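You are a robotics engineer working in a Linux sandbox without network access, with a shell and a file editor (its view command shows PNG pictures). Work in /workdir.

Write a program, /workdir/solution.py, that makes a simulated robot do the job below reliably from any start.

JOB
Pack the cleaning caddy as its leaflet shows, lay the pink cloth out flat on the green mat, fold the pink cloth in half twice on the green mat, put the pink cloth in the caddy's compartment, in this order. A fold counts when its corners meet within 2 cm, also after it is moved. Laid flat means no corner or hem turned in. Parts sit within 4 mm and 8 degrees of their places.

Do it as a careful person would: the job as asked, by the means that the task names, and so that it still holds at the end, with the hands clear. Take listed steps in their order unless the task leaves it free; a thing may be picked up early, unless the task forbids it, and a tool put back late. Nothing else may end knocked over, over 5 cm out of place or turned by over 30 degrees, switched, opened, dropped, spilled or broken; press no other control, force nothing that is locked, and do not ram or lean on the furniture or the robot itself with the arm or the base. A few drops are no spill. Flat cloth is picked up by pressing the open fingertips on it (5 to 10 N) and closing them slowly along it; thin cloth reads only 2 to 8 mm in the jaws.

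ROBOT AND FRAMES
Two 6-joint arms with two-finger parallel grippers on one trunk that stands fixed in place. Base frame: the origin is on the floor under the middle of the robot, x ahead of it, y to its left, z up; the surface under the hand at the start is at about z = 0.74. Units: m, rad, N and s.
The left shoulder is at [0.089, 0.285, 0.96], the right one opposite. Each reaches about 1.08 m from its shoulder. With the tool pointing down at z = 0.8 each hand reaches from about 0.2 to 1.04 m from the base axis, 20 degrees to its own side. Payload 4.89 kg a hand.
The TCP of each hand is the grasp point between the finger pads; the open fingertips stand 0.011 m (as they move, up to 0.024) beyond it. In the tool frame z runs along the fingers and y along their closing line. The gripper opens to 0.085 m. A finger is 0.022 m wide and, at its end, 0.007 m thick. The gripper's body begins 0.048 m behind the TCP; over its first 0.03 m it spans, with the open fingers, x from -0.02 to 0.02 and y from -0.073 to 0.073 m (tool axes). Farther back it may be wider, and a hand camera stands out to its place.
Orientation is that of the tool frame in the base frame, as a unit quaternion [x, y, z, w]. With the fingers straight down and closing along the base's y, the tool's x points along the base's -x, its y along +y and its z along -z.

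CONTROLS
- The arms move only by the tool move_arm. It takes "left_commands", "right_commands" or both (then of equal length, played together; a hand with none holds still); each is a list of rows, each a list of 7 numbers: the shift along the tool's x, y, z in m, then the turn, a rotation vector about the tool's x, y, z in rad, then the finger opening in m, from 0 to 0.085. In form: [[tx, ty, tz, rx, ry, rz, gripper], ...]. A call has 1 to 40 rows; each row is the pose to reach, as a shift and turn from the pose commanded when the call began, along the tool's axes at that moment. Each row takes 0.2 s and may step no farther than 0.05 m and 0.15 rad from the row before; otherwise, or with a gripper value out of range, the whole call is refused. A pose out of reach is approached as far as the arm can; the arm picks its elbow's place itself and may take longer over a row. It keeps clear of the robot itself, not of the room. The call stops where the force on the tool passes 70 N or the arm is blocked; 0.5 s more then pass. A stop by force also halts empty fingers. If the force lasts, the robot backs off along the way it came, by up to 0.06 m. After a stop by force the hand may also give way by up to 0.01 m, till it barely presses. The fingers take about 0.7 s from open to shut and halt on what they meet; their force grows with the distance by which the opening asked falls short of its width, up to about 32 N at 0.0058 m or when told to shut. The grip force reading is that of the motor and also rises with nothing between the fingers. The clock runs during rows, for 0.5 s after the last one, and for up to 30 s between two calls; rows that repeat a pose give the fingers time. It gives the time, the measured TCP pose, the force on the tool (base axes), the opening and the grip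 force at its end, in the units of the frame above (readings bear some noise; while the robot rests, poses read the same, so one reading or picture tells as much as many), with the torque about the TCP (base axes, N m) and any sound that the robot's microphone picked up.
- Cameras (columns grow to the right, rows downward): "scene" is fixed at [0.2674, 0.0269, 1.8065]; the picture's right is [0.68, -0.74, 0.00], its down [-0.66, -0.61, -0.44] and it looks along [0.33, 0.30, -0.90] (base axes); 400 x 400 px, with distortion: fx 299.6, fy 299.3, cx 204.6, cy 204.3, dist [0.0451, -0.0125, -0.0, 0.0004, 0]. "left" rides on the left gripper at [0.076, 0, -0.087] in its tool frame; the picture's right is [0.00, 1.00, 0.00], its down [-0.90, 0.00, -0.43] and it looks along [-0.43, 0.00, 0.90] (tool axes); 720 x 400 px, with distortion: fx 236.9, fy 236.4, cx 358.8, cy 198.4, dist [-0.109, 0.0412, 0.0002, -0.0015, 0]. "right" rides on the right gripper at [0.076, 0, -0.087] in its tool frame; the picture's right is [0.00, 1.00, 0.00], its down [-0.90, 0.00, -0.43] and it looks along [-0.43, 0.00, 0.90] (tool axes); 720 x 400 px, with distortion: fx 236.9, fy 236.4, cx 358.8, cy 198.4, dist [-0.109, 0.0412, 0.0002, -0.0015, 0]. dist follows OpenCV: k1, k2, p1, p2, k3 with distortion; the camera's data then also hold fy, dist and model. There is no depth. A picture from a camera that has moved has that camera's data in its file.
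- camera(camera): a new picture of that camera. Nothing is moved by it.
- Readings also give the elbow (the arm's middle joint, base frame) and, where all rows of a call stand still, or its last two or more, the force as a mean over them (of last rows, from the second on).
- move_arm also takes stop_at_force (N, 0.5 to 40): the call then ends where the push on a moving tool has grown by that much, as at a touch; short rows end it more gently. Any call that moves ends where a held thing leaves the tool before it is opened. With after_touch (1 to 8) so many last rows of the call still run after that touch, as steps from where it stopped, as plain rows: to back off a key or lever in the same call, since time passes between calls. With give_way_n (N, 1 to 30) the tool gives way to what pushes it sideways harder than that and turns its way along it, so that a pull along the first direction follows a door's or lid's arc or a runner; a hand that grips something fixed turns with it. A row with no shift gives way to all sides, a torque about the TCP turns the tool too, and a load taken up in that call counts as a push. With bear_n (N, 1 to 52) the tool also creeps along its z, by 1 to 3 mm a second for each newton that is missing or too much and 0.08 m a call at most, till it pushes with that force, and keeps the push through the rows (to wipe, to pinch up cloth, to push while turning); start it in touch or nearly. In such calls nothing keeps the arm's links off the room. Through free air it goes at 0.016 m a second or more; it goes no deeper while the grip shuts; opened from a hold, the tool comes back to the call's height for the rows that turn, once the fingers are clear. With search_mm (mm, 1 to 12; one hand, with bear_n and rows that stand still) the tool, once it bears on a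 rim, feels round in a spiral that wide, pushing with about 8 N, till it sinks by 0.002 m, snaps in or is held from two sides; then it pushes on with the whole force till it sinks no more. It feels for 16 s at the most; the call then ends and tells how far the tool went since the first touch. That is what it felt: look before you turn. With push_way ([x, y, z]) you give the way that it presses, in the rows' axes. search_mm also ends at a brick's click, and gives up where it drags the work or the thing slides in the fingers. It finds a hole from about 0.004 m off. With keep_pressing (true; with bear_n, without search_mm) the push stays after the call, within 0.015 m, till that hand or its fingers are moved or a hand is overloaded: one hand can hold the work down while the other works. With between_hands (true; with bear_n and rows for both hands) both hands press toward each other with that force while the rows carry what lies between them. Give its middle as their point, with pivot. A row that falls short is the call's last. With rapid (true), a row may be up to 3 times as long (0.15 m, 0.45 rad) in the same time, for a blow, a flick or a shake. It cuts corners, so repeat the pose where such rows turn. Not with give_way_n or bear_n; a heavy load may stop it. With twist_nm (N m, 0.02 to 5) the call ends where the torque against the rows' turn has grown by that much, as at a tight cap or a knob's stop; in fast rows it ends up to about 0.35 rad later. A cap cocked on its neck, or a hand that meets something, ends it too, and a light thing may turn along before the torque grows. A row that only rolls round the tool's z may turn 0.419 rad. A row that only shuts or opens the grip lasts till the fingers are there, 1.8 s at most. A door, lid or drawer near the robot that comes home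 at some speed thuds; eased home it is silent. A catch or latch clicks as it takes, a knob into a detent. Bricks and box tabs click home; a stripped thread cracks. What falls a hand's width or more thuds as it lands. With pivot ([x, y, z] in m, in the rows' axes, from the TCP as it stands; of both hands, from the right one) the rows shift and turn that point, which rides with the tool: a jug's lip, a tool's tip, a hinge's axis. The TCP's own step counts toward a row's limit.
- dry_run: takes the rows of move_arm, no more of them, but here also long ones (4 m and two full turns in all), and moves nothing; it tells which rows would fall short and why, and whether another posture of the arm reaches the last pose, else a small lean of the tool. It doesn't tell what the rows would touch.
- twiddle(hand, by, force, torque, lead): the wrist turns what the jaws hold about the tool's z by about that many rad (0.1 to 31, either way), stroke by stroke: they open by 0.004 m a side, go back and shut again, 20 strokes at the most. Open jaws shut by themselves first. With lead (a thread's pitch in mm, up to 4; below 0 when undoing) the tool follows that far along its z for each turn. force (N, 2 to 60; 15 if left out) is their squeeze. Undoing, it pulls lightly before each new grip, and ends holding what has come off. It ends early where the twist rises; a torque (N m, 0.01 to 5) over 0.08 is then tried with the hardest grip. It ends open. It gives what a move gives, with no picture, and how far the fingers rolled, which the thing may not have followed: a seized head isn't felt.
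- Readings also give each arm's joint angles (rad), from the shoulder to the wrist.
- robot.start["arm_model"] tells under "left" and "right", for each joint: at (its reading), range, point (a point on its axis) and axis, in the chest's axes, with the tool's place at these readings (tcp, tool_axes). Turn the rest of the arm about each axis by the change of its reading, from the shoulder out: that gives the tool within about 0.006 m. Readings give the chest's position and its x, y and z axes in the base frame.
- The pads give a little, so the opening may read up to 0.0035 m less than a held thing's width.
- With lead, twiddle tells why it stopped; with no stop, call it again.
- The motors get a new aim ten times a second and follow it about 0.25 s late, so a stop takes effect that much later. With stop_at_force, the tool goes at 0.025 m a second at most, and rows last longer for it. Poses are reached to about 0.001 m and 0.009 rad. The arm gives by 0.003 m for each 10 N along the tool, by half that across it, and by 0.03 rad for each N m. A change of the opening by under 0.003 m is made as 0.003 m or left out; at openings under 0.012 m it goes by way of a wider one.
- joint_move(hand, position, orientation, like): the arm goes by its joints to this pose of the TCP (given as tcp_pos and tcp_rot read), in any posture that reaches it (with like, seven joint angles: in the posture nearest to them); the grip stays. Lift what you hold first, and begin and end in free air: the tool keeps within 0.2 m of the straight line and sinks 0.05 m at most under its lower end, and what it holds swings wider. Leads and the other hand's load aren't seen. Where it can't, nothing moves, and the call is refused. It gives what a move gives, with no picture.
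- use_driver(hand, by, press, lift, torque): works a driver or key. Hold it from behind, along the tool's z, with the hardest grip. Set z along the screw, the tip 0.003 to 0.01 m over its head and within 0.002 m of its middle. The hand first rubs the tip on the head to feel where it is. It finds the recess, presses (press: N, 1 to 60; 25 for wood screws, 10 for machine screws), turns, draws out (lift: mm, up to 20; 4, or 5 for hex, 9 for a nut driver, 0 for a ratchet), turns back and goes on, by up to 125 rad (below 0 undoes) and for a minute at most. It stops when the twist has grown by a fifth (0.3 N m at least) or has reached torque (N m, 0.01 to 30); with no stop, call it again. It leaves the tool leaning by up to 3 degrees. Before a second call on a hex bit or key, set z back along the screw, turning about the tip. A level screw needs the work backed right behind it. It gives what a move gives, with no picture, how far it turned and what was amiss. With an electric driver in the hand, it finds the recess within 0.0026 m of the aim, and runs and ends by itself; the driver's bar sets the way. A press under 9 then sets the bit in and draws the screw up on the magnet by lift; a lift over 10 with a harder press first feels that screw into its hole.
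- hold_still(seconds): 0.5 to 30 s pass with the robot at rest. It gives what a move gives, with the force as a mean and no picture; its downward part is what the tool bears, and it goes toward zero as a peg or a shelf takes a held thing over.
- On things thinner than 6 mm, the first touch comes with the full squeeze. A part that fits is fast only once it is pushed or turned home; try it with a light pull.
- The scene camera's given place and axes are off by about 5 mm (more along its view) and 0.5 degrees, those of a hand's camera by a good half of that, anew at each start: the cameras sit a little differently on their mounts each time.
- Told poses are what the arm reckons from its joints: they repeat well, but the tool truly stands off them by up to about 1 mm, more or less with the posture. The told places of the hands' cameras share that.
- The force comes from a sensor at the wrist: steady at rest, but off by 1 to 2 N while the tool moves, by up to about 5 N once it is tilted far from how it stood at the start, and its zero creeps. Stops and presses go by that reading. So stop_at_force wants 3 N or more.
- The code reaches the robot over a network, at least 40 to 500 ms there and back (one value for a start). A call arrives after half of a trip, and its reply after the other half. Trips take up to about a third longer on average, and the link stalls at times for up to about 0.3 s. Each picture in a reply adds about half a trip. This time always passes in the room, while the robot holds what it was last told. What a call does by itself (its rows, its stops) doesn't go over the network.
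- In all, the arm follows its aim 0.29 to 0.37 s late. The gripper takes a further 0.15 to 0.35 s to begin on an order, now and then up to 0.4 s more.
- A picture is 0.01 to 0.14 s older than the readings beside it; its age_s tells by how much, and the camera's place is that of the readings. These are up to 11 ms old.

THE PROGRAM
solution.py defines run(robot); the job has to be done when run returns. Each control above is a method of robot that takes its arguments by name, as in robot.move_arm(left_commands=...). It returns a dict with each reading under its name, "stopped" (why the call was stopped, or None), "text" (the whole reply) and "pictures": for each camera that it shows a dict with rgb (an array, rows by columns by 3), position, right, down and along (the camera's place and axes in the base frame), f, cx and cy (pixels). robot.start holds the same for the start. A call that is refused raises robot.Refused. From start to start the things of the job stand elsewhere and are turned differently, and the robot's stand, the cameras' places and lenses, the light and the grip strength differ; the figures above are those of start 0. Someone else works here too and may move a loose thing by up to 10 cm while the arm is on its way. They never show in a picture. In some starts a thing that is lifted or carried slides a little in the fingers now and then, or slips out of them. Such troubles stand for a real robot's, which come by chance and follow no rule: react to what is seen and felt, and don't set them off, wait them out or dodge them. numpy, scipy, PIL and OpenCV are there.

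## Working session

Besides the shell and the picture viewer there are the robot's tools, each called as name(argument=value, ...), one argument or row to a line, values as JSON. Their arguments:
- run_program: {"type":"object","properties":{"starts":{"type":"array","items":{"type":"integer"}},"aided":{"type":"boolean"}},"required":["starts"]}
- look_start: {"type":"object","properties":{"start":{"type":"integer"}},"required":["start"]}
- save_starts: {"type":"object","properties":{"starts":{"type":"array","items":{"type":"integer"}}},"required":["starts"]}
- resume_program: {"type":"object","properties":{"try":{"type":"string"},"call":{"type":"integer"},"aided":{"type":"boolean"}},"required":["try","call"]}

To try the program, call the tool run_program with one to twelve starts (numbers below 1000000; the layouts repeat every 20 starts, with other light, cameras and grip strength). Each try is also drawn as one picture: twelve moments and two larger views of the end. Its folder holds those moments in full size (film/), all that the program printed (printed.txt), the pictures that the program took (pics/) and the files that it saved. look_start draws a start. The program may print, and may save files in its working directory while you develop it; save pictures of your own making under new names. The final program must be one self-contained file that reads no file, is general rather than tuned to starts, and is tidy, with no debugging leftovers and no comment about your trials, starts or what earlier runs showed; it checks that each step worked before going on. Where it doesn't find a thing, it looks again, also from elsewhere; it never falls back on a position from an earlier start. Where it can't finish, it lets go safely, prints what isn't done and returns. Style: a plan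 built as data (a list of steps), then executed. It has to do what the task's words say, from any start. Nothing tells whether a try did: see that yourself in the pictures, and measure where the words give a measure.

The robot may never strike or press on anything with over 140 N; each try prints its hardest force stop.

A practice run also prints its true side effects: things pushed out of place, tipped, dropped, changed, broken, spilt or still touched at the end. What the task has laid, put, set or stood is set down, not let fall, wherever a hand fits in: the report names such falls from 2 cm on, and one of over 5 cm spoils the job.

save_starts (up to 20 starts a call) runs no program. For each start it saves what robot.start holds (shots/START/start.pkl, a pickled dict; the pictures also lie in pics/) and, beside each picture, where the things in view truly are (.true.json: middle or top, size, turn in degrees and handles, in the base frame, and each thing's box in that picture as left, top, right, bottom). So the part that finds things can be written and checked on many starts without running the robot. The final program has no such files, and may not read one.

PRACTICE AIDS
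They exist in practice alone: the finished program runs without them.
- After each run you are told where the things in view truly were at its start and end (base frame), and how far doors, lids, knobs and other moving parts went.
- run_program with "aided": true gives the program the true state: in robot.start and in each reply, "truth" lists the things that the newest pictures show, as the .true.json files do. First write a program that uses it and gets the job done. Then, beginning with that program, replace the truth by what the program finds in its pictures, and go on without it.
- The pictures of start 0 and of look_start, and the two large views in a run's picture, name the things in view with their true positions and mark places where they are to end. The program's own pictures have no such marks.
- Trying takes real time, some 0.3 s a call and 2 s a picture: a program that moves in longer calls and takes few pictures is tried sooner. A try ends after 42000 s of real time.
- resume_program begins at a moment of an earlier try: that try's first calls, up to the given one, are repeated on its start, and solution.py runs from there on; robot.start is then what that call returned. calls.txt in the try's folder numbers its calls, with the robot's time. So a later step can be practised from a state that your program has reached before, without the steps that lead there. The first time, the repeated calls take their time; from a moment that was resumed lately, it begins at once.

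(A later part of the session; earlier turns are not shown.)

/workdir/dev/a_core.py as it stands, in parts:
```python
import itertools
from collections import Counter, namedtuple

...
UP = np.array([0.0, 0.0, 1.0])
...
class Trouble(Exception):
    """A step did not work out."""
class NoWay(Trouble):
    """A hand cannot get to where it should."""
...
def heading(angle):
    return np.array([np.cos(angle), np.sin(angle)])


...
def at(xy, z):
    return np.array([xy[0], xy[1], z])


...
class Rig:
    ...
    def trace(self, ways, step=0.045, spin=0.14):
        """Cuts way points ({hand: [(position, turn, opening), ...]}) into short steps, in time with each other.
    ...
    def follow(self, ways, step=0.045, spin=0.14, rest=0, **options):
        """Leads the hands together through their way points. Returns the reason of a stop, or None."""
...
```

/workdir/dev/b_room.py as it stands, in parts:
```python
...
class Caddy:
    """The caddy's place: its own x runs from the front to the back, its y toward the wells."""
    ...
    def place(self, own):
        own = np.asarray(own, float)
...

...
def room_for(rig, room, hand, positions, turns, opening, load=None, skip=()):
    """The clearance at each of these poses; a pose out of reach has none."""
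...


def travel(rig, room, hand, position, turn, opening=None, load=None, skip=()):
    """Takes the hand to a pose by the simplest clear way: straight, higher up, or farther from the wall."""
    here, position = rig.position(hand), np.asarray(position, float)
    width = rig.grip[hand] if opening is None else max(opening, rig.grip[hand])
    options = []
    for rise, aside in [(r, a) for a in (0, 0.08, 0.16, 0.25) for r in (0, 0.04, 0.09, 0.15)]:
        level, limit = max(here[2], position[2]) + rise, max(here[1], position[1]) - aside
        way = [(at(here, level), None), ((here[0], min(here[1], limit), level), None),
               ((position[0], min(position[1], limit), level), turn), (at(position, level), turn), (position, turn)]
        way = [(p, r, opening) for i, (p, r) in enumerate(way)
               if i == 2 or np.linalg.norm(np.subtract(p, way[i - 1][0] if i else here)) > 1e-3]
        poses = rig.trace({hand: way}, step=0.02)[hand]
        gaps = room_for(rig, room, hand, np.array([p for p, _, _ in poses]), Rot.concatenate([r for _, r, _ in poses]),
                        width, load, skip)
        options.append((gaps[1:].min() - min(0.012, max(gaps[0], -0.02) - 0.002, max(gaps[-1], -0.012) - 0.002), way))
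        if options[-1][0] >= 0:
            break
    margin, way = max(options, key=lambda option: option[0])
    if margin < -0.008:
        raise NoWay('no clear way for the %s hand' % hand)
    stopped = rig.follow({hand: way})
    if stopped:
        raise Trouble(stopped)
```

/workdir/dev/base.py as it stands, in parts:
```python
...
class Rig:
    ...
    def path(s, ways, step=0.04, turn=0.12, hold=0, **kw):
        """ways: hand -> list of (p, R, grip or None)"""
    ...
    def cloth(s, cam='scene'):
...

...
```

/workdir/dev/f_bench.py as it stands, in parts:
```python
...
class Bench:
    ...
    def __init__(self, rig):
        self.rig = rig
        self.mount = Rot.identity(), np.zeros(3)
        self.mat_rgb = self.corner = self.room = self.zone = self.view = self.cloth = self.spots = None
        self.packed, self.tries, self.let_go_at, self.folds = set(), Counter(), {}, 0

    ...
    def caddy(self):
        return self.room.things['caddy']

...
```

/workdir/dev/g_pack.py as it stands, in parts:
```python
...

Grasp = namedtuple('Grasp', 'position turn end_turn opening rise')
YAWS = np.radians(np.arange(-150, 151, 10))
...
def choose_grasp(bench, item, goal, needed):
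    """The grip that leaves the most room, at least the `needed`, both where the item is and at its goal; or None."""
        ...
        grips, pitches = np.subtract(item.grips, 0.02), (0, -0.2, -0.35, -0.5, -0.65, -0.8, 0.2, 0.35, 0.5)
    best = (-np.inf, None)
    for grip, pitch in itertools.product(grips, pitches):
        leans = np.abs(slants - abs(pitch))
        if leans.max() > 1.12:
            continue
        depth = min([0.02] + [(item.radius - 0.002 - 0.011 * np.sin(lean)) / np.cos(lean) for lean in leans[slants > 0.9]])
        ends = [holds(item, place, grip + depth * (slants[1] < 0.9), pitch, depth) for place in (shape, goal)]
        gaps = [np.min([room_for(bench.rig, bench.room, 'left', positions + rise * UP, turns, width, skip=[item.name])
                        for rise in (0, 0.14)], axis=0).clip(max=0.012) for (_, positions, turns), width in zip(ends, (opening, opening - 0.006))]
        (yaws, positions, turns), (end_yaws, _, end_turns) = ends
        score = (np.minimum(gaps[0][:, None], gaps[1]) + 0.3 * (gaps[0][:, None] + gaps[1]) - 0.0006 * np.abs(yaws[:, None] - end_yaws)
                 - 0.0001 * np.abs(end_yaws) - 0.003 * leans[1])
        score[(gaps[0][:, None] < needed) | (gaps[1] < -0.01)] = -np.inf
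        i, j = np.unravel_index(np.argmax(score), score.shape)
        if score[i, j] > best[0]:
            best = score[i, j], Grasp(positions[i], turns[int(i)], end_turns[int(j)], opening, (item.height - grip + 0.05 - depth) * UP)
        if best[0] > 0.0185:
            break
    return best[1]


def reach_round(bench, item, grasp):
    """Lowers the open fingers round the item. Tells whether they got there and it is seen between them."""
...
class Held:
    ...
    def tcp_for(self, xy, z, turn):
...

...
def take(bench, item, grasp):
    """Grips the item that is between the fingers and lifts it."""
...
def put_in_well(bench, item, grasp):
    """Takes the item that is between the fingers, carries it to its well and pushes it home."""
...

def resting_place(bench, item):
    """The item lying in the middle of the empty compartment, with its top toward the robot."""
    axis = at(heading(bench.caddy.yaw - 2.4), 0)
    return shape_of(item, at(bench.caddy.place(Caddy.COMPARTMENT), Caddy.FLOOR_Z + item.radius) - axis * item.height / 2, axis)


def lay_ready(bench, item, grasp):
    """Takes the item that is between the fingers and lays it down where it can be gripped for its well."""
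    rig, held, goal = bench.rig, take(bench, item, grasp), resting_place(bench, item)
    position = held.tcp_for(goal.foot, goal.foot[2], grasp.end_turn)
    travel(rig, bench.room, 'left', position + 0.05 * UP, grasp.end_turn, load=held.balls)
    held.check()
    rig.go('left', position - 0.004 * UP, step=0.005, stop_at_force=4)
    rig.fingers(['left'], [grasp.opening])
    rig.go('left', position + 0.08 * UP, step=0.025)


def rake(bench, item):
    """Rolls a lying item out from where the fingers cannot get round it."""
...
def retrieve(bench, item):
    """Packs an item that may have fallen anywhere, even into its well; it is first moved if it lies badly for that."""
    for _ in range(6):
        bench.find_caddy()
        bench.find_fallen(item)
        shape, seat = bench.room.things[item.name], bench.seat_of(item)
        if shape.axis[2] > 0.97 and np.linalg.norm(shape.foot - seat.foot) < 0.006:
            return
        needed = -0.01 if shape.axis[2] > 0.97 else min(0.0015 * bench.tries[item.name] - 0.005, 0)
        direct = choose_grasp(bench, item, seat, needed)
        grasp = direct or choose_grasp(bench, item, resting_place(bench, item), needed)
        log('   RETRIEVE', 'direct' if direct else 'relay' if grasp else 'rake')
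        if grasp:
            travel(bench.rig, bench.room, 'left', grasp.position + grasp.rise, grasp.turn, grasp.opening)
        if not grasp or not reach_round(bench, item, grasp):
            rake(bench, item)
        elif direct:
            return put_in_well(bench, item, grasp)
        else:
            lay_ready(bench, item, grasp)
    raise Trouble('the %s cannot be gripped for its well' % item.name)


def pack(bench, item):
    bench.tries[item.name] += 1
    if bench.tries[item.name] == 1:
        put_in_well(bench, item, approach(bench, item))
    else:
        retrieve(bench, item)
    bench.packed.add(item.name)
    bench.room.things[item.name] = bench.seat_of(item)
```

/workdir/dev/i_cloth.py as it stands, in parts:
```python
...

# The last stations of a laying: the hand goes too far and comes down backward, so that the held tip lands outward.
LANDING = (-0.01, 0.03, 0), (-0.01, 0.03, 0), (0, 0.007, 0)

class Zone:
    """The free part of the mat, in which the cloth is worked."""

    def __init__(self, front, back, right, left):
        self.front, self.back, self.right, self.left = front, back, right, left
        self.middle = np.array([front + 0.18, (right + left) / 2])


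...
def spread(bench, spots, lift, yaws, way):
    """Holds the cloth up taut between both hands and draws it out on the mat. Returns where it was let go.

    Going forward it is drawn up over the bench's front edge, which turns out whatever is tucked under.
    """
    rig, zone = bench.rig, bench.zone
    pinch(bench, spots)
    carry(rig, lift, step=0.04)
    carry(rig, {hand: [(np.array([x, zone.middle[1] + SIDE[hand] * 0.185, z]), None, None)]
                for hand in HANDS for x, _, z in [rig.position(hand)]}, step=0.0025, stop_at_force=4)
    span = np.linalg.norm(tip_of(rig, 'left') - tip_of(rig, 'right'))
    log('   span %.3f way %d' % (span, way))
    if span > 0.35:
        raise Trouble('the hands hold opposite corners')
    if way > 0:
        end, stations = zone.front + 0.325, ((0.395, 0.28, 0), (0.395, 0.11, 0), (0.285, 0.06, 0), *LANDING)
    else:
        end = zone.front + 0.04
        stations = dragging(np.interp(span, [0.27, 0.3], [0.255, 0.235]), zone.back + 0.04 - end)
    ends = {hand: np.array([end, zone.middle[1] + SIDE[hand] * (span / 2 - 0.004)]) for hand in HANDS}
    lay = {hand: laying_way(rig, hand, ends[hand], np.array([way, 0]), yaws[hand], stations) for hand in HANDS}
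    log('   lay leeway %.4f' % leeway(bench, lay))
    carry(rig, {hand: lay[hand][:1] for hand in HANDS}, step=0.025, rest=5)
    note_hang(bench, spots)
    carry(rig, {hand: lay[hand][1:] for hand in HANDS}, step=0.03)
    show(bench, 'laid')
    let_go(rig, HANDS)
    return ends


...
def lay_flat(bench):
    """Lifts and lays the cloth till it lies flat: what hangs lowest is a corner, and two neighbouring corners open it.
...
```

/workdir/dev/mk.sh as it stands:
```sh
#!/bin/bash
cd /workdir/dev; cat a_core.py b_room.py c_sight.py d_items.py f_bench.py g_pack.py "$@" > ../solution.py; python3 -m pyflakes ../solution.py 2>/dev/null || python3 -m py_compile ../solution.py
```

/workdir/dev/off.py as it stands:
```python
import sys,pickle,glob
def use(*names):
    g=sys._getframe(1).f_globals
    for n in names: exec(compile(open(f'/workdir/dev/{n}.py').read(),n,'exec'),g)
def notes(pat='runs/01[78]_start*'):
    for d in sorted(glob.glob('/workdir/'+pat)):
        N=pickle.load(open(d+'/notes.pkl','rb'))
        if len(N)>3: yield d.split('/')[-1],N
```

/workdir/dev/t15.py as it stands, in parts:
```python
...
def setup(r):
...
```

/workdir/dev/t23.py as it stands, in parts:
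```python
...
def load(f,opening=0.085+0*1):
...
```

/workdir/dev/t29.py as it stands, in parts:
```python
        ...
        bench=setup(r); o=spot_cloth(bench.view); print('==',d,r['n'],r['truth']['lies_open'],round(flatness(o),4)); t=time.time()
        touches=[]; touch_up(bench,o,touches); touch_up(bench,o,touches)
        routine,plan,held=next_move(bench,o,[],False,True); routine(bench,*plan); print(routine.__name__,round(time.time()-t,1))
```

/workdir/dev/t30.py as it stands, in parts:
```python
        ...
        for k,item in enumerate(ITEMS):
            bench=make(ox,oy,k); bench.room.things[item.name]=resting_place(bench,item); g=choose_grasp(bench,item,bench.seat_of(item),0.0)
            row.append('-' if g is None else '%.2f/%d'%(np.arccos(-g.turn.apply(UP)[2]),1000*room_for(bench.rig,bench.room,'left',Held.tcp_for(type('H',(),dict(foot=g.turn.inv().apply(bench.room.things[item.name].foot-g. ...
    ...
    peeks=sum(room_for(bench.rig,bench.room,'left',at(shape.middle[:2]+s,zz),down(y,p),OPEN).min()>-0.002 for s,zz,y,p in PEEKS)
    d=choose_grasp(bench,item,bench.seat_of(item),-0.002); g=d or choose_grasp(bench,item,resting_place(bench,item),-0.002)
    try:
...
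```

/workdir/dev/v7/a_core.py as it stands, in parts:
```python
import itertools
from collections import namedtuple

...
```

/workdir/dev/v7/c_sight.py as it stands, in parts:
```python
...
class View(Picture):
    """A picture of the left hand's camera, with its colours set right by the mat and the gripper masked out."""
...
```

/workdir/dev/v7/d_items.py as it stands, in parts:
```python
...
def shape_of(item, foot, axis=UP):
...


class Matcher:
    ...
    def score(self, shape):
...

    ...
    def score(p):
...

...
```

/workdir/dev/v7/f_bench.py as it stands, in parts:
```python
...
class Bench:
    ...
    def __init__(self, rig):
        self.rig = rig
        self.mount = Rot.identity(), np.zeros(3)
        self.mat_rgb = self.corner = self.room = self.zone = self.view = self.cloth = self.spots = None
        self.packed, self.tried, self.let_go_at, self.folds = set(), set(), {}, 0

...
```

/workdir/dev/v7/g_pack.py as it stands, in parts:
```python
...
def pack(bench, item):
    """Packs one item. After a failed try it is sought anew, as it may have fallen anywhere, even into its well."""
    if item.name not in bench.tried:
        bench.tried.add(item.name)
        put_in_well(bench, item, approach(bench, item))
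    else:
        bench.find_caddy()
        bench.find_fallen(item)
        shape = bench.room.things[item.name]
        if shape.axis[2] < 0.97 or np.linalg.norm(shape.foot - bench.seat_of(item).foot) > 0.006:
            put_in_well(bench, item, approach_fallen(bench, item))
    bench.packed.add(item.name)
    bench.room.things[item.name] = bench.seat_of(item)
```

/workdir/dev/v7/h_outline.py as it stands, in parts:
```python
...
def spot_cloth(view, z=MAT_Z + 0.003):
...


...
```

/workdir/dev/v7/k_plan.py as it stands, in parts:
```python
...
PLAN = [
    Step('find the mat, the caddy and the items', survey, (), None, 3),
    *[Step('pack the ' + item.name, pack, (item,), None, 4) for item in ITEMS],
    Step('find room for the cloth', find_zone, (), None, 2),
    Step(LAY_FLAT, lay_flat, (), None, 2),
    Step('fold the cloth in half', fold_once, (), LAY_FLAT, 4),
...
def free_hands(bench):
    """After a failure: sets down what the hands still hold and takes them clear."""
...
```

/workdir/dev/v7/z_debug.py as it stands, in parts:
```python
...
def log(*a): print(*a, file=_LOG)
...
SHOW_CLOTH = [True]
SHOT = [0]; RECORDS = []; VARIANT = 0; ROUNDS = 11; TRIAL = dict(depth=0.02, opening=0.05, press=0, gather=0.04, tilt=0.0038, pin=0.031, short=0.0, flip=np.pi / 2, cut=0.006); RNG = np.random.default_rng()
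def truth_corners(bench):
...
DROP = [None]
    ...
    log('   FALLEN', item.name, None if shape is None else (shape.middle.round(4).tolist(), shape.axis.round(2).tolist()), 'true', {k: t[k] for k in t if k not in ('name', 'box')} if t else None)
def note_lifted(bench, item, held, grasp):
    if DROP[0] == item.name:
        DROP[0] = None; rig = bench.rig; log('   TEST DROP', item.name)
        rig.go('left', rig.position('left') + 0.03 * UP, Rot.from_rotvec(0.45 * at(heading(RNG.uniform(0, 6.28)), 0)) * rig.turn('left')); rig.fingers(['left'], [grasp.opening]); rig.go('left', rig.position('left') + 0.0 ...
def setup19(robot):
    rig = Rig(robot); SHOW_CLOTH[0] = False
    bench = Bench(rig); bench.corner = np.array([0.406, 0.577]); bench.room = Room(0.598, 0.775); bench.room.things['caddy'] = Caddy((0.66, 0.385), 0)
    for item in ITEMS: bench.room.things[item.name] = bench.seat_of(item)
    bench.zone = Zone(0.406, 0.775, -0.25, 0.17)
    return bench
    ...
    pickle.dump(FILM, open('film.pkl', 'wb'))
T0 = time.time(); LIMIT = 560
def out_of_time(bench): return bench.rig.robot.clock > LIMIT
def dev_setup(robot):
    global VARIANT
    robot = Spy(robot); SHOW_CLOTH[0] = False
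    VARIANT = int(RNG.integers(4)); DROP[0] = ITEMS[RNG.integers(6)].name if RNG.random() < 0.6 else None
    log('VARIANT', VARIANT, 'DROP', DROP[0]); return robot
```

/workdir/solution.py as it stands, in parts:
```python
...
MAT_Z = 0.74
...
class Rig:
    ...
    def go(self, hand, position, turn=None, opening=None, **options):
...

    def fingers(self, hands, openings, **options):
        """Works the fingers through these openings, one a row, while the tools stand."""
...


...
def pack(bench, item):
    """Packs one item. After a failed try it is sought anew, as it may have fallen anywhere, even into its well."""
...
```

```bash
cd /workdir/dev; cat > ed.py <<'E'
def sub(path, old, new):
    s=open(path).read(); assert s.count(old)==1,(path,old,s.count(old)); open(path,'w').write(s.replace(old,new))
def block(path, start, end, new):
    s=open(path).read(); i=s.index(start); j=s.index(end,i) if end else len(s); open(path,'w').write(s[:i]+new+s[j:])
E
python3 - <<'E'
from ed import *
block('b_room.py','def travel',None,'''def travel(rig, room, hand, position, turn, opening=None, load=None, skip=()):
    """Takes the hand to a pose by the simplest clear way: level, higher up, farther from the wall, or aslant."""
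    here, position = rig.position(hand), np.asarray(position, float)
    width = rig.grip[hand] if opening is None else max(opening, rig.grip[hand])
    ways, options = [], []
    for aside, rise in itertools.product((0, 0.08, 0.16, 0.25), (0, 0.04, 0.09, 0.15)):
        level, limit = max(here[2], position[2]) + rise, max(here[1], position[1]) - aside
        ways.append([(at(here, level), None), ((here[0], min(here[1], limit), level), None),
                     ((position[0], min(position[1], limit), level), turn), (at(position, level), turn), (position, turn)])
    ways += [[(here + rise * UP, None), (here + [-back, 0, rise + back], None), (position, turn)] for rise in (0.04, 0) for back in (0, 0.08)]
    for way in ways:
        way = [(p, r, opening) for i, (p, r) in enumerate(way)
               if i == 2 or np.linalg.norm(np.subtract(p, way[i - 1][0] if i else here)) > 1e-3]
        poses = rig.trace({hand: way}, step=0.02)[hand]
        gaps = room_for(rig, room, hand, np.array([p for p, _, _ in poses]), Rot.concatenate([r for _, r, _ in poses]),
                        width, load, skip)
        options.append((gaps[1:].min() - min(0.012, max(gaps[0], -0.02) - 0.002, max(gaps[-1], -0.012) - 0.002), way))
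        if options[-1][0] >= 0:
            break
    margin, way = max(options, key=lambda option: option[0])
    if margin < -0.008:
        raise NoWay('no clear way for the %s hand' % hand)
    stopped = rig.follow({hand: way})
    if stopped:
        raise Trouble(stopped)
''')
sub('g_pack.py',"'position turn end_turn opening rise')","'position turn goal end_turn opening rise')")
sub('g_pack.py',"Grasp(positions[i], turns[int(i)], end_turns[int(j)], opening, (item.height - grip + 0.05 - depth) * UP)","Grasp(positions[i], turns[int(i)], goal, end_turns[int(j)], opening, rise)")
sub('g_pack.py',"""        i, j = np.unravel_index(np.argmax(score), score.shape)
""","""        (i, j), rise = np.unravel_index(np.argmax(score), score.shape), (item.height - grip + 0.05 - depth) * UP
""")
sub('g_pack.py',"positions + rise * UP, turns, width, skip=[item.name])\n                        for rise in (0, 0.14)]","positions + z * UP, turns, width, skip=[item.name])\n                        for z in (0, 0.14)]")
sub('g_pack.py',"(gaps[1] < -0.01)]","(gaps[1] < (-0.01 if slants[1] < 0.9 else -0.002))]")
block('g_pack.py','def resting_place','def lay_ready','''def resting_places(bench, item):
    """The item lying in the middle of the empty compartment, the handiest way round first."""
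    middle = at(bench.caddy.place(Caddy.COMPARTMENT), Caddy.FLOOR_Z + item.radius)
    return [shape_of(item, middle - axis * item.height / 2, axis) for axis in (at(heading(angle), 0) for angle in (-2.4, -0.8, 2.4))]


''')
sub('g_pack.py',"""    rig, held, goal = bench.rig, take(bench, item, grasp), resting_place(bench, item)
    position = held.tcp_for(goal.foot, goal.foot[2], grasp.end_turn)
""","""    rig, held = bench.rig, take(bench, item, grasp)
    position = held.tcp_for(grasp.goal.foot, grasp.goal.foot[2], grasp.end_turn)
""")
block('g_pack.py','        direct = choose_grasp','    raise Trouble(\'the %s cannot be gripped','''        grasp = next(filter(None, (choose_grasp(bench, item, goal, needed) for goal in [seat] + resting_places(bench, item))), None)
        log('   RETRIEVE', 'rake' if not grasp else 'direct' if grasp.goal is seat else 'relay')
        if grasp:
            travel(bench.rig, bench.room, 'left', grasp.position + grasp.rise, grasp.turn, grasp.opening)
        if grasp and reach_round(bench, item, grasp):
            if grasp.goal is seat:
                return put_in_well(bench, item, grasp)
            lay_ready(bench, item, grasp)
        elif abs(shape.axis[2]) < 0.9:
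            rake(bench, item)
''')
sub('g_pack.py',"""        needed = -0.01 if shape.axis[2] > 0.97 else min(0.0015 * bench.tries[item.name] - 0.005, 0)
""","""        needed = -0.01 if shape.axis[2] > 0.97 else -0.002
""")
s=open('g_pack.py').read().replace("""    bench.tries[item.name] += 1
    if bench.tries[item.name] == 1:
""","""    if item.name not in bench.tried:
        bench.tried.add(item.name)
"""); open('g_pack.py','w').write(s)
sub('f_bench.py',"self.packed, self.tries, self.let_go_at, self.folds = set(), Counter(), {}, 0","self.packed, self.tried, self.let_go_at, self.folds = set(), set(), {}, 0")
sub('a_core.py',"from collections import Counter, namedtuple","from collections import namedtuple")
s=open('t30.py').read().replace("g=d or choose_grasp(bench,item,resting_place(bench,item),-0.002)","g=d or next(filter(None,(choose_grasp(bench,item,q,-0.002) for q in resting_places(bench,item))),None)")
s=s.replace("resting_place(bench,item); g=","resting_places(bench,item)[int(sys.argv[1])]; g="); open('t30.py','w').write(s)
E
cd /workdir; (python3 dev/t30.py 2 40 > /tmp/o1.txt 2>&1 &) ; python3 dev/t30.py 1 40 | grep -v direct; sleep 20; grep -v 'direct [0-9]' /tmp/o1.txt; python3 dev/t30.py 1 rest | head -4;  python3 dev/t30.py 2 rest | head -4
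```

```text
(0.05, 0.05) flux pe [0.53 0.61] 0.74 h2.8 peeks 5 rake RAKE 0.015 0.0175 [-0.31 -0.95  0.  ] 9s
(0, 0.05) contact [0.49 0.52] 0.74 h0.3 peeks 6 relay 3s
(-0.05, 0) swab tu [0.69 0.57] 0.77 h-2.7 peeks 7 rake RAKE 0.022 0.025 [ 0.38 -0.92  0.  ] 9s
(0, -0.05) flux pe [0.49 0.49] 0.74 h0.6 peeks 8 relay 4s
(0.05, 0.05) solder  [0.5  0.55] 0.74 h2.1 peeks 7 relay 3s
(0.05, 0.05) alcohol [0.53 0.2 ] 0 h-2.0 peeks 10 relay 2s
(-0.1, 0.1) swab tu [0.7  0.39] 0.745 h1.4 peeks 10 relay 3s
(0.1, 0.05) contact [0.52 0.52] 0.74 h2.2 peeks 8 relay 3s
(-0.05, 0) flux pe [0.53 0.62] 0 h-3.0 peeks 2 relay 2s
(-0.1, 0.1) contact [0.49 0.33] 0.74 h2.5 peeks 6 relay 3s
(0.1, 0.05) alcohol [0.53 0.21] 0 h2.4 peeks 10 relay 2s
(-0.05, 0.1) grease  [0.51 0.6 ] 0.74 h-0.5 peeks 5 rake RAKE 0.03 0.031 [-0.49 -0.87  0.  ] 7s
(-0.1, 0.05) flux pe [0.5  0.29] 0.74 h-2.7 peeks 9 relay 3s
(-0.05, 0) alcohol [0.48 0.36] 0.74 h3.0 peeks 9 relay 2s
(0, 0.05) contact [0.53 0.56] 0 h-0.0 peeks 8 relay 2s
(0, -0.05) grease  [0.65 0.58] 0.77 h-1.0 peeks 5 rake RAKE 0.026 0.031 [-0.82 -0.57  0.  ] 8s
(-0.1, 0.05) contact [0.7  0.57] 0.77 h2.4 peeks 7 rake RAKE 0.027 0.028 [-0.66 -0.75  0.  ] 9s
(-0.1, -0.05) flux pe [0.75 0.41] 0.745 h0.7 peeks 9 relay 3s
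(-0.05, -0.05) grease  [0.49 0.5 ] 0.74 h-2.5 peeks 4 rake RAKE 0.03 0.031 [ 0.59 -0.81  0.  ] 7s
(-0.05, -0.05) alcohol [0.53 0.24] 0 h-3.0 peeks 10 relay 3s
(0, 0) contact [0.75 0.25] 0.74 h-3.1 peeks 10 relay 3s
(-0.05, 0) grease  [0.74 0.37] 0.745 h0.3 peeks 9 relay 3s
(-0.1, 0.1) solder  [0.53 0.59] 0 h-2.5 peeks 4 relay 1s
(-0.1, 0.1) grease  [0.52 0.28] 0.74 h2.4 peeks 7 relay 2s
(0.05, 0.05) contact [0.53 0.21] 0 h1.5 peeks 10 relay 2s
(-0.05, 0.1) alcohol [0.62 0.48] 0.77 h0.2 peeks 9 relay 3s
(0.05, 0.05) contact [0.76 0.35] 0.745 h1.8 peeks 10 relay 2s
(0.05, 0.05) solder  [0.55 0.58] 0.74 h-0.4 peeks 7 rake RAKE 0.018 0.0205 [-0.37 -0.93  0.  ] 7s
(0, 0) contact [0.53 0.38] 0 h2.8 peeks 9 relay 2s
0 0 ['0.77/10', '0.77/13', '0.62/21', '0.77/17', '0.62/10', '0.77/17']
-0.05 -0.05 ['0.77/10', '0.77/13', '0.62/13', '0.77/21', '0.62/10', '0.77/13']
0 0.05 ['0.77/10', '0.77/13', '0.77/16', '0.77/19', '0.62/10', '0.77/15']
0.1 0.1 ['0.77/10', '0.62/14', '0.62/23', '0.77/19', '0.62/10', '0.62/14']
0 0 ['0.47/10', '0.47/20', '0.47/16', '0.47/15', '0.47/10', '0.47/12']
-0.05 -0.05 ['0.47/10', '-', '-', '0.47/15', '-', '-']
0 0.05 ['0.62/10', '0.47/13', '0.47/16', '0.47/15', '0.47/10', '0.47/12']
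0.1 0.1 ['0.62/10', '0.47/13', '0.47/16', '0.62/12', '0.47/10', '0.47/12']
```

```bash
cd /workdir; sed -i 's/touch_up(bench,o,touches); touch_up(bench,o,touches)/touch_up(bench,o,touches,True); touch_up(bench,o,touches,True)/' dev/t29.py; python3 dev/t29.py 032_start306:207,217 032_start304:257,277 032_start310:141,253 032_start303:166 2>&1 | cut -c1-170
```

```text
   flat? sides [0.282 0.241 0.3   0.285] stray 0.037 area 0.868 [0.118 0.041 0.12  0.081]
== 032_start306 207 0.88 0.0528
   corner depths [-6.1  4.9 37.3 -4.5]
   MOVE brush 1
   brush depth 0.037 gap 0.004 [0.844 0.178] [0.72 0.69]
   corner depths [-6.1  4.9 37.3 -4.5]
   span 0.239 way 1
   lay leeway 0.0208
spread 0.8
   flat? sides [0.268 0.268 0.297 0.302] stray 0.036 area 0.910 [0.131 0.073 0.111 0.046]
== 032_start306 217 0.91 0.0456
   corner depths [ 7.7  4.  35.8  2.7]
   MOVE brush 2
   brush depth 0.008 gap 0.004 [0.587 0.205] [-0.79  0.62]
   brush depth 0.036 gap 0.004 [ 0.857 -0.009] [ 0.78 -0.63]
   corner depths [ 7.7  4.  35.8  2.7]
   span 0.243 way 1
   lay leeway 0.0208
spread 0.8
   flat? sides [0.277 0.296 0.297 0.267] stray 0.019 area 0.929 [0.042 0.03  0.072 0.048]
== 032_start304 257 0.94 0.0274
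   corner depths [ 2.2  4.  17.7 -6.8]
   MOVE brush 1
   brush depth 0.018 gap 0.004 [0.741 0.226] [0.65 0.76]
   corner depths [ 2.2  4.  17.7 -6.8]
   span 0.267 way -1
   lay leeway 0.0208
spread 1.0
   flat? sides [0.281 0.274 0.255 0.298] stray 0.023 area 0.874 [0.043 0.095 0.058 0.077]
== 032_start304 277 0.88 0.0386
   corner depths [-10.1   1.4   2.9  20.8]
   MOVE brush 1
   brush depth 0.021 gap 0.004 [0.754 0.233] [0.64 0.77]
   corner depths [-10.1   1.4   2.9  20.8]
   span 0.257 way 1
   lay leeway 0.0208
spread 0.9
   flat? sides [0.276 0.291 0.296 0.254] stray 0.025 area 0.895 [0.049 0.041 0.047 0.078]
== 032_start310 141 0.91 0.0399
   corner depths [ 0.5  5.1  5.9 -4.1]
   MOVE stroke 4
   stroke lack 0.024 gap 0.005 [[0.401, -0.023], [0.671, -0.025]]
   stroke lack 0.031 gap 0.001 [[0.405, 0.078], [0.668, 0.091]]
   stroke lack 0.007 gap 0.005 [[0.541, 0.123], [0.524, -0.164]]
   stroke lack 0.018 gap 0.005 [[0.444, 0.116], [0.411, -0.158]]
   corner depths [ 0.5  5.1  5.9 -4.1]
   span 0.265 way -1
   lay leeway 0.0208
spread 1.6
   flat? sides [0.271 0.276 0.295 0.281] stray 0.007 area 0.907 [0.079 0.039 0.048 0.042]
== 032_start310 253 0.91 0.0275
   corner depths [ 1.9  5.6  3.9 -1.2]
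   MOVE stroke 5
   stroke lack 0.013 gap 0.005 [[0.382, -0.018], [0.662, -0.04]]
   stroke lack 0.021 gap 0.005 [[0.382, -0.123], [0.653, -0.153]]
   stroke lack 0.018 gap 0.005 [[0.389, 0.088], [0.664, 0.075]]
   stroke lack 0.011 gap 0.005 [[0.526, 0.113], [0.518, -0.17]]
   stroke lack 0.025 gap 0.005 [[0.415, 0.115], [0.411, -0.155]]
   corner depths [ 1.9  5.6  3.9 -1.2]
   MOVE stroke 5
   stroke lack 0.013 gap 0.005 [[0.382, -0.018], [0.662, -0.04]]
   stroke lack 0.021 gap 0.005 [[0.382, -0.123], [0.653, -0.153]]
   stroke lack 0.018 gap 0.005 [[0.389, 0.088], [0.664, 0.075]]
   stroke lack 0.011 gap 0.005 [[0.526, 0.113], [0.518, -0.17]]
   stroke lack 0.025 gap 0.005 [[0.415, 0.115], [0.411, -0.155]]
   span 0.266 way -1
   lay leeway 0.0208
spread 2.3
   flat? sides [0.275 0.294 0.289 0.261] stray 0.010 area 0.903 [0.042 0.034 0.06  0.066]
== 032_start303 166 0.9 0.0329
   corner depths [ 8.3  7.1 -1.3 -8.7]
   MOVE stroke 4
   stroke lack 0.016 gap 0.005 [[0.606, 0.11], [0.615, -0.167]]
   stroke lack 0.032 gap 0.005 [[0.713, 0.104], [0.727, -0.158]]
   stroke lack 0.009 gap 0.005 [[0.751, -0.027], [0.466, -0.03]]
   stroke lack 0.021 gap 0.004 [[0.745, 0.074], [0.472, 0.084]]
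   corner depths [ 8.3  7.1 -1.3 -8.7]
   MOVE brush 2
   brush depth 0.008 gap 0.004 [0.474 0.11 ] [-0.69  0.72]
   brush depth 0.007 gap 0.004 [ 0.476 -0.172] [-0.68 -0.73]
   span 0.261 way -1
   lay leeway 0.0208
spread 2.0
```

```bash
cd /workdir/dev; python3 - <<'E'
from ed import *
block('z_debug.py','def note_lifted','def setup19','''def note_lifted(bench, item, held, grasp):
    if DROP[0] == item.name:
        DROP[0] = None; rig = bench.rig; log('   TEST DROP', item.name)
        end = held.tcp_for(bench.caddy.place(item.well), MAT_Z + 0.14, grasp.end_turn); share = RNG.uniform(0.4, 1)
        travel(rig, bench.room, 'left', at(rig.position('left') + share * (end - rig.position('left')) + [0, -0.01, 0], end[2]), grasp.end_turn, load=held.balls)
        rig.fingers(['left'], [grasp.opening]); rig.go('left', rig.position('left') + 0.02 * UP, rest=4); rig.fingers(['left'], [0])
''')
sub('z_debug.py','LIMIT = 560','LIMIT = 800')
sub('z_debug.py','ROUNDS = 11','ROUNDS = 15')
sub('z_debug.py',"""RNG.random() < 0.6 else None
""","""RNG.random() < 0.5 else None
    def lenient(bench, item, count={}):
        try: pack(bench, item)
        except Trouble as e:
            count[item.name] = count.get(item.name, 0) + 1
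            if count[item.name] < 3: raise
            log('TROUBLE GIVEN UP', e); free_hands(bench); bench.packed.add(item.name)
    PLAN[:] = [s._replace(routine=lenient) if s.routine is pack else s for s in PLAN]
""")
E
cd /workdir; dev/mk.sh h_outline.py i_cloth.py j_fold.py k_plan.py z_debug.py; python3 - <<'E'
import ast,builtins
src=open('/workdir/solution.py').read(); t=ast.parse(src)
names={n.id for n in ast.walk(t) if isinstance(n,ast.Name) and isinstance(n.ctx,ast.Load)}
defs={n.id for n in ast.walk(t) if isinstance(n,ast.Name) and isinstance(n.ctx,ast.Store)}|{n.name for n in ast.walk(t) if isinstance(n,(ast.FunctionDef,ast.ClassDef,ast.ExceptHandler)) and n.name}|{n.arg for n in ast.walk(t) if isinstance(n,ast.arg)}|{(a.asname or a.name) for n in ast.walk(t) if isinstance(n,(ast.Import,ast.ImportFrom)) for a in n.names}
print(names-defs-set(dir(builtins)))
E
python3 dev/t27.py | cut -c1-330
```

```text
set()
(0, 0) |fold_once drapes [(-0.0, 11), (0.0047, 6)] part [0.059] |fold_again drapes -0.00600000000000004 part [-0.006, -0.007, -0.065, -0.009, -0.01] carry -0.006 carry -0.006 part [0.045] |stow part [0.171] part [0.026]
(-0.05, -0.05) |fold_once drapes [(-0.0, 11), (0.0047, 6)] part [0.059] |fold_again drapes -0.00600000000000004 part [-0.006, -0.007, -0.061, -0.009, -0.01] carry -0.006 carry -0.006 part [0.045] |stow part [0.171] part [0.019]
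(0, 0.05) |fold_once drapes [(-0.0, 11), (0.0047, 6)] part [0.059] |fold_again drapes -0.00600000000000004 part [-0.006, -0.007, -0.069, -0.009, -0.01] carry -0.006 carry -0.006 part [0.045] |stow part [0.171] part [0.036]
(0.1, 0.1) |fold_once drapes [(-0.0, 11), (0.0047, 6)] part [0.049] |fold_again drapes -0.00600000000000004 part [-0.006, -0.007, -0.089, -0.009, -0.01] carry -0.006 carry -0.006 part [0.045] |stow part [0.171] part [0.038]
(0.1, 0.05) |fold_once drapes [(-0.0, 11), (0.0047, 6)] part [0.051] |fold_again drapes -0.00600000000000004 part [-0.006, -0.007, -0.079, -0.009, -0.01] carry -0.006 carry -0.006 part [0.045] |stow part [0.171] part [0.031]
(0.05, 0.05) |fold_once drapes [(-0.0, 11), (0.0047, 6)] part [0.057] |fold_again drapes -0.00600000000000004 part [-0.006, -0.007, -0.072, -0.009, -0.01] carry -0.006 carry -0.006 part [0.045] |stow part [0.171] part [0.033]
(-0.05, 0.1) |fold_once drapes [(-0.0, 11), (0.0047, 6)] part [0.059] |fold_again drapes -0.00600000000000004 part [-0.006, -0.007, -0.074, -0.009, -0.01] carry -0.006 carry -0.006 part [0.044] |stow part [0.171] part [0.038]
(-0.1, -0.05) |fold_once drapes [(-0.0, 11), (0.0047, 6)] part [0.06] |fold_again drapes -0.00600000000000004 part [-0.006, -0.007, -0.059, -0.009, -0.01] carry -0.006 carry -0.006 part [0.0, -0.001, -0.002, -0.003, -0.004] |stow part [0.171] part [0.02]
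(0, -0.05) |fold_once drapes [(-0.0, 11), (0.0047, 6)] part [0.059] |fold_again drapes -0.00600000000000004 part [-0.006, -0.007, -0.063, -0.009, -0.01] carry -0.006 carry -0.006 part [0.045] |stow part [0.171] part [0.018]
(-0.1, 0.1) |fold_once drapes [(-0.0, 11), (0.0047, 6)] part [0.059] |fold_again drapes -0.00600000000000004 part [-0.006, -0.007, -0.074, -0.009, -0.01] carry -0.006 carry -0.006 part [0.0, -0.001, -0.002, -0.003, -0.004] |stow part [0.171] part [0.038]
(-0.05, 0) |fold_once drapes [(-0.0, 11), (0.0047, 6)] part [0.059] |fold_again drapes -0.00600000000000004 part [-0.006, -0.007, -0.063, -0.009, -0.01] carry -0.006 carry -0.006 part [0.045] |stow part [0.171] part [0.029]
(-0.1, 0.05) |fold_once drapes [(-0.0, 11), (0.0047, 6)] part [0.06] |fold_again drapes -0.00600000000000004 part [-0.006, -0.007, -0.065, -0.009, -0.01] carry -0.006 carry -0.006 part [0.0, -0.001, -0.002, -0.003, -0.004] |stow part [0.171] part [0.038]
```

```bash
cd /workdir/dev; python3 - <<'E'
from ed import *
block('i_cloth.py','# The last stations','\n\nclass Zone','''# The last stations of a laying: the hand comes down backward, so that the held tip lands outward, and then takes up the slack.
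LANDING = ((0.008, 0.03, 0),) * 2 + ((0.022, 0.007, 0),) * 2 + ((0, 0.007, 0),)
''')
sub('i_cloth.py',"end, stations = zone.front + 0.325, ((0.395, 0.28, 0), (0.395, 0.11, 0), (0.285, 0.06, 0), *LANDING)","end, stations = zone.front + 0.33, ((0.4, 0.28, 0), (0.4, 0.11, 0), (0.29, 0.06, 0), *LANDING)")
E
cd /workdir; dev/mk.sh h_outline.py i_cloth.py j_fold.py k_plan.py z_debug.py; python3 dev/t15.py 032_start306:2,4 032_start310:1,3 | cut -c1-150; sed -n 1,14p dev/i_cloth.py
```

```text
# ---------------------------------------------------------------- handling the cloth

Spot = namedtuple('Spot', 'xy out flip opening')
Spot.yaw = property(lambda spot: wrap(angle_of(spot.out) + spot.flip))
Release = namedtuple('Release', 'xy belief')

# The last stations of a laying: the hand comes down backward, so that the held tip lands outward, and then takes up the slack.
LANDING = ((0.008, 0.03, 0),) * 2 + ((0.022, 0.007, 0),) * 2 + ((0, 0.007, 0),)


class Zone:
    """The free part of the mat, in which the cloth is worked."""Traceback (most recent call last):
  File "/workdir/dev/t15.py", line 27, in <module>
    t=time.time(); routine,plan,held=next_move(bench,o,[],False); print(d,k,'front %.2f'%bench.zone.front,routine.__name__,{h:round(float(b),2) for h,b in held.items()},round(time.time()-t,1),'s')
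                                     ~~~~~~~~~^^^^^^^^^^^^^^^^^^
TypeError: next_move() missing 1 required positional argument: 'turn_over'
```

```bash
cd /workdir; sed -i 's/next_move(bench,o,\[\],False);/next_move(bench,o,[],False,False);/' dev/t15.py; python3 dev/t15.py 032_start306:2,4 032_start310:1,3 | cut -c1-150
cat > dev/t32.py <<'E'
import sys; sys.path.insert(0,'/workdir/dev')
import t15; from t15 import *
# dry run of the whole lay_flat loop on a recorded sequence of views
t15.log=lambda *a: print(*a) if any(k in str(a[0]) for k in ('MOVE','flat?','TROUBLE')) else None
for n in ('show','note_pinch','film','note_hang','note_choice'): setattr(t15,n,lambda *a:None)
R=pickle.load(open(glob.glob('/workdir/runs/*'+sys.argv[1]+'/cloth.pkl')[-1],'rb')); bench=setup(R[1]); k=[0]
def see(bench,above=None,*a):
    if above is None: k[0]+=1
    r=R[k[0]]; return spot_cloth(View(r['pic'],r['tcp'],Rot.from_quat(r['quat']),r['width']))
t15.see_cloth=see
try: lay_flat(bench); print('flat')
except IndexError: pass
E
python3 dev/t32.py 032_start304 | cut -c1-100
```

```text
   CHOICE (4,) 0.21 143/0.02/28mm 112/0.17/37mm 137/0.03/21mm 124/0.07/77mm *64/0.56/2mm 128/0.05/115mm 103/0.30/69mm
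032_start306 2 front 0.55 pick_and_trail {'left': 0.56} 0.1 s
   lanes [1.0045, 1.0023]
   CHOICE (30, 9) 0.33 *107/0.24/97mm 87/0.75/2mm *55/0.64/2mm
032_start306 4 front 0.55 spread {'left': 0.64, 'right': 0.24} 0.3 s
   lay leeway 0.0208
   CHOICE (5,) 0.21 133/0.04/34mm 127/0.05/21mm *52/0.48/1mm 125/0.06/90mm 126/0.06/5mm
032_start310 1 front 0.35 pick_and_trail {'left': 0.48} 0.1 s
   lanes [1.004, 1.0028]
   CHOICE (22, 0) 0.54 *89/0.73/2mm 100/0.57/2mm 82/0.75/29mm 83/0.75/126mm *91/0.75/2mm
032_start310 3 front 0.35 spread {'left': 0.75, 'right': 0.73} 0.2 s
   lay leeway 0.0208
   flat? sides [0.167 0.228 0.034 0.214] stray 0.037 area 0.236 [0.474 0.536 0.546 0.481]
   MOVE shove
   flat? sides [0.172 0.166 0.231 0.325] stray 0.023 area 0.391 [0.203 0.394 0.339 0.258]
   MOVE spread
   flat? sides [0.289 0.226 0.28  0.159] stray 0.021 area 0.622 [0.158 0.132 0.24  0.219]
   MOVE spread
   flat? sides [0.276 0.26  0.291 0.267] stray 0.016 area 0.860 [0.091 0.064 0.084 0.082]
   MOVE stroke 3
   flat? sides [0.285 0.279 0.288 0.248] stray 0.022 area 0.884 [0.05  0.021 0.068 0.056]
   MOVE spread
   flat? sides [0.277 0.296 0.297 0.267] stray 0.019 area 0.929 [0.042 0.03  0.072 0.048]
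   MOVE spread
   flat? sides [0.28  0.215 0.223 0.191] stray 0.036 area 0.493 [0.145 0.297 0.231 0.294]
   MOVE spread
   flat? sides [0.281 0.274 0.255 0.298] stray 0.023 area 0.874 [0.043 0.095 0.058 0.077]
   MOVE spread
   flat? sides [0.293 0.266 0.258 0.295] stray 0.021 area 0.891 [0.062 0.063 0.07  0.036]
   MOVE brush 1
   flat? sides [0.286 0.27  0.251 0.297] stray 0.033 area 0.873 [0.049 0.076 0.039 0.062]
   MOVE spread OVER
   flat? sides [0.291 0.264 0.284 0.269] stray 0.011 area 0.883 [0.063 0.08  0.047 0.049]
   MOVE stroke 3
```

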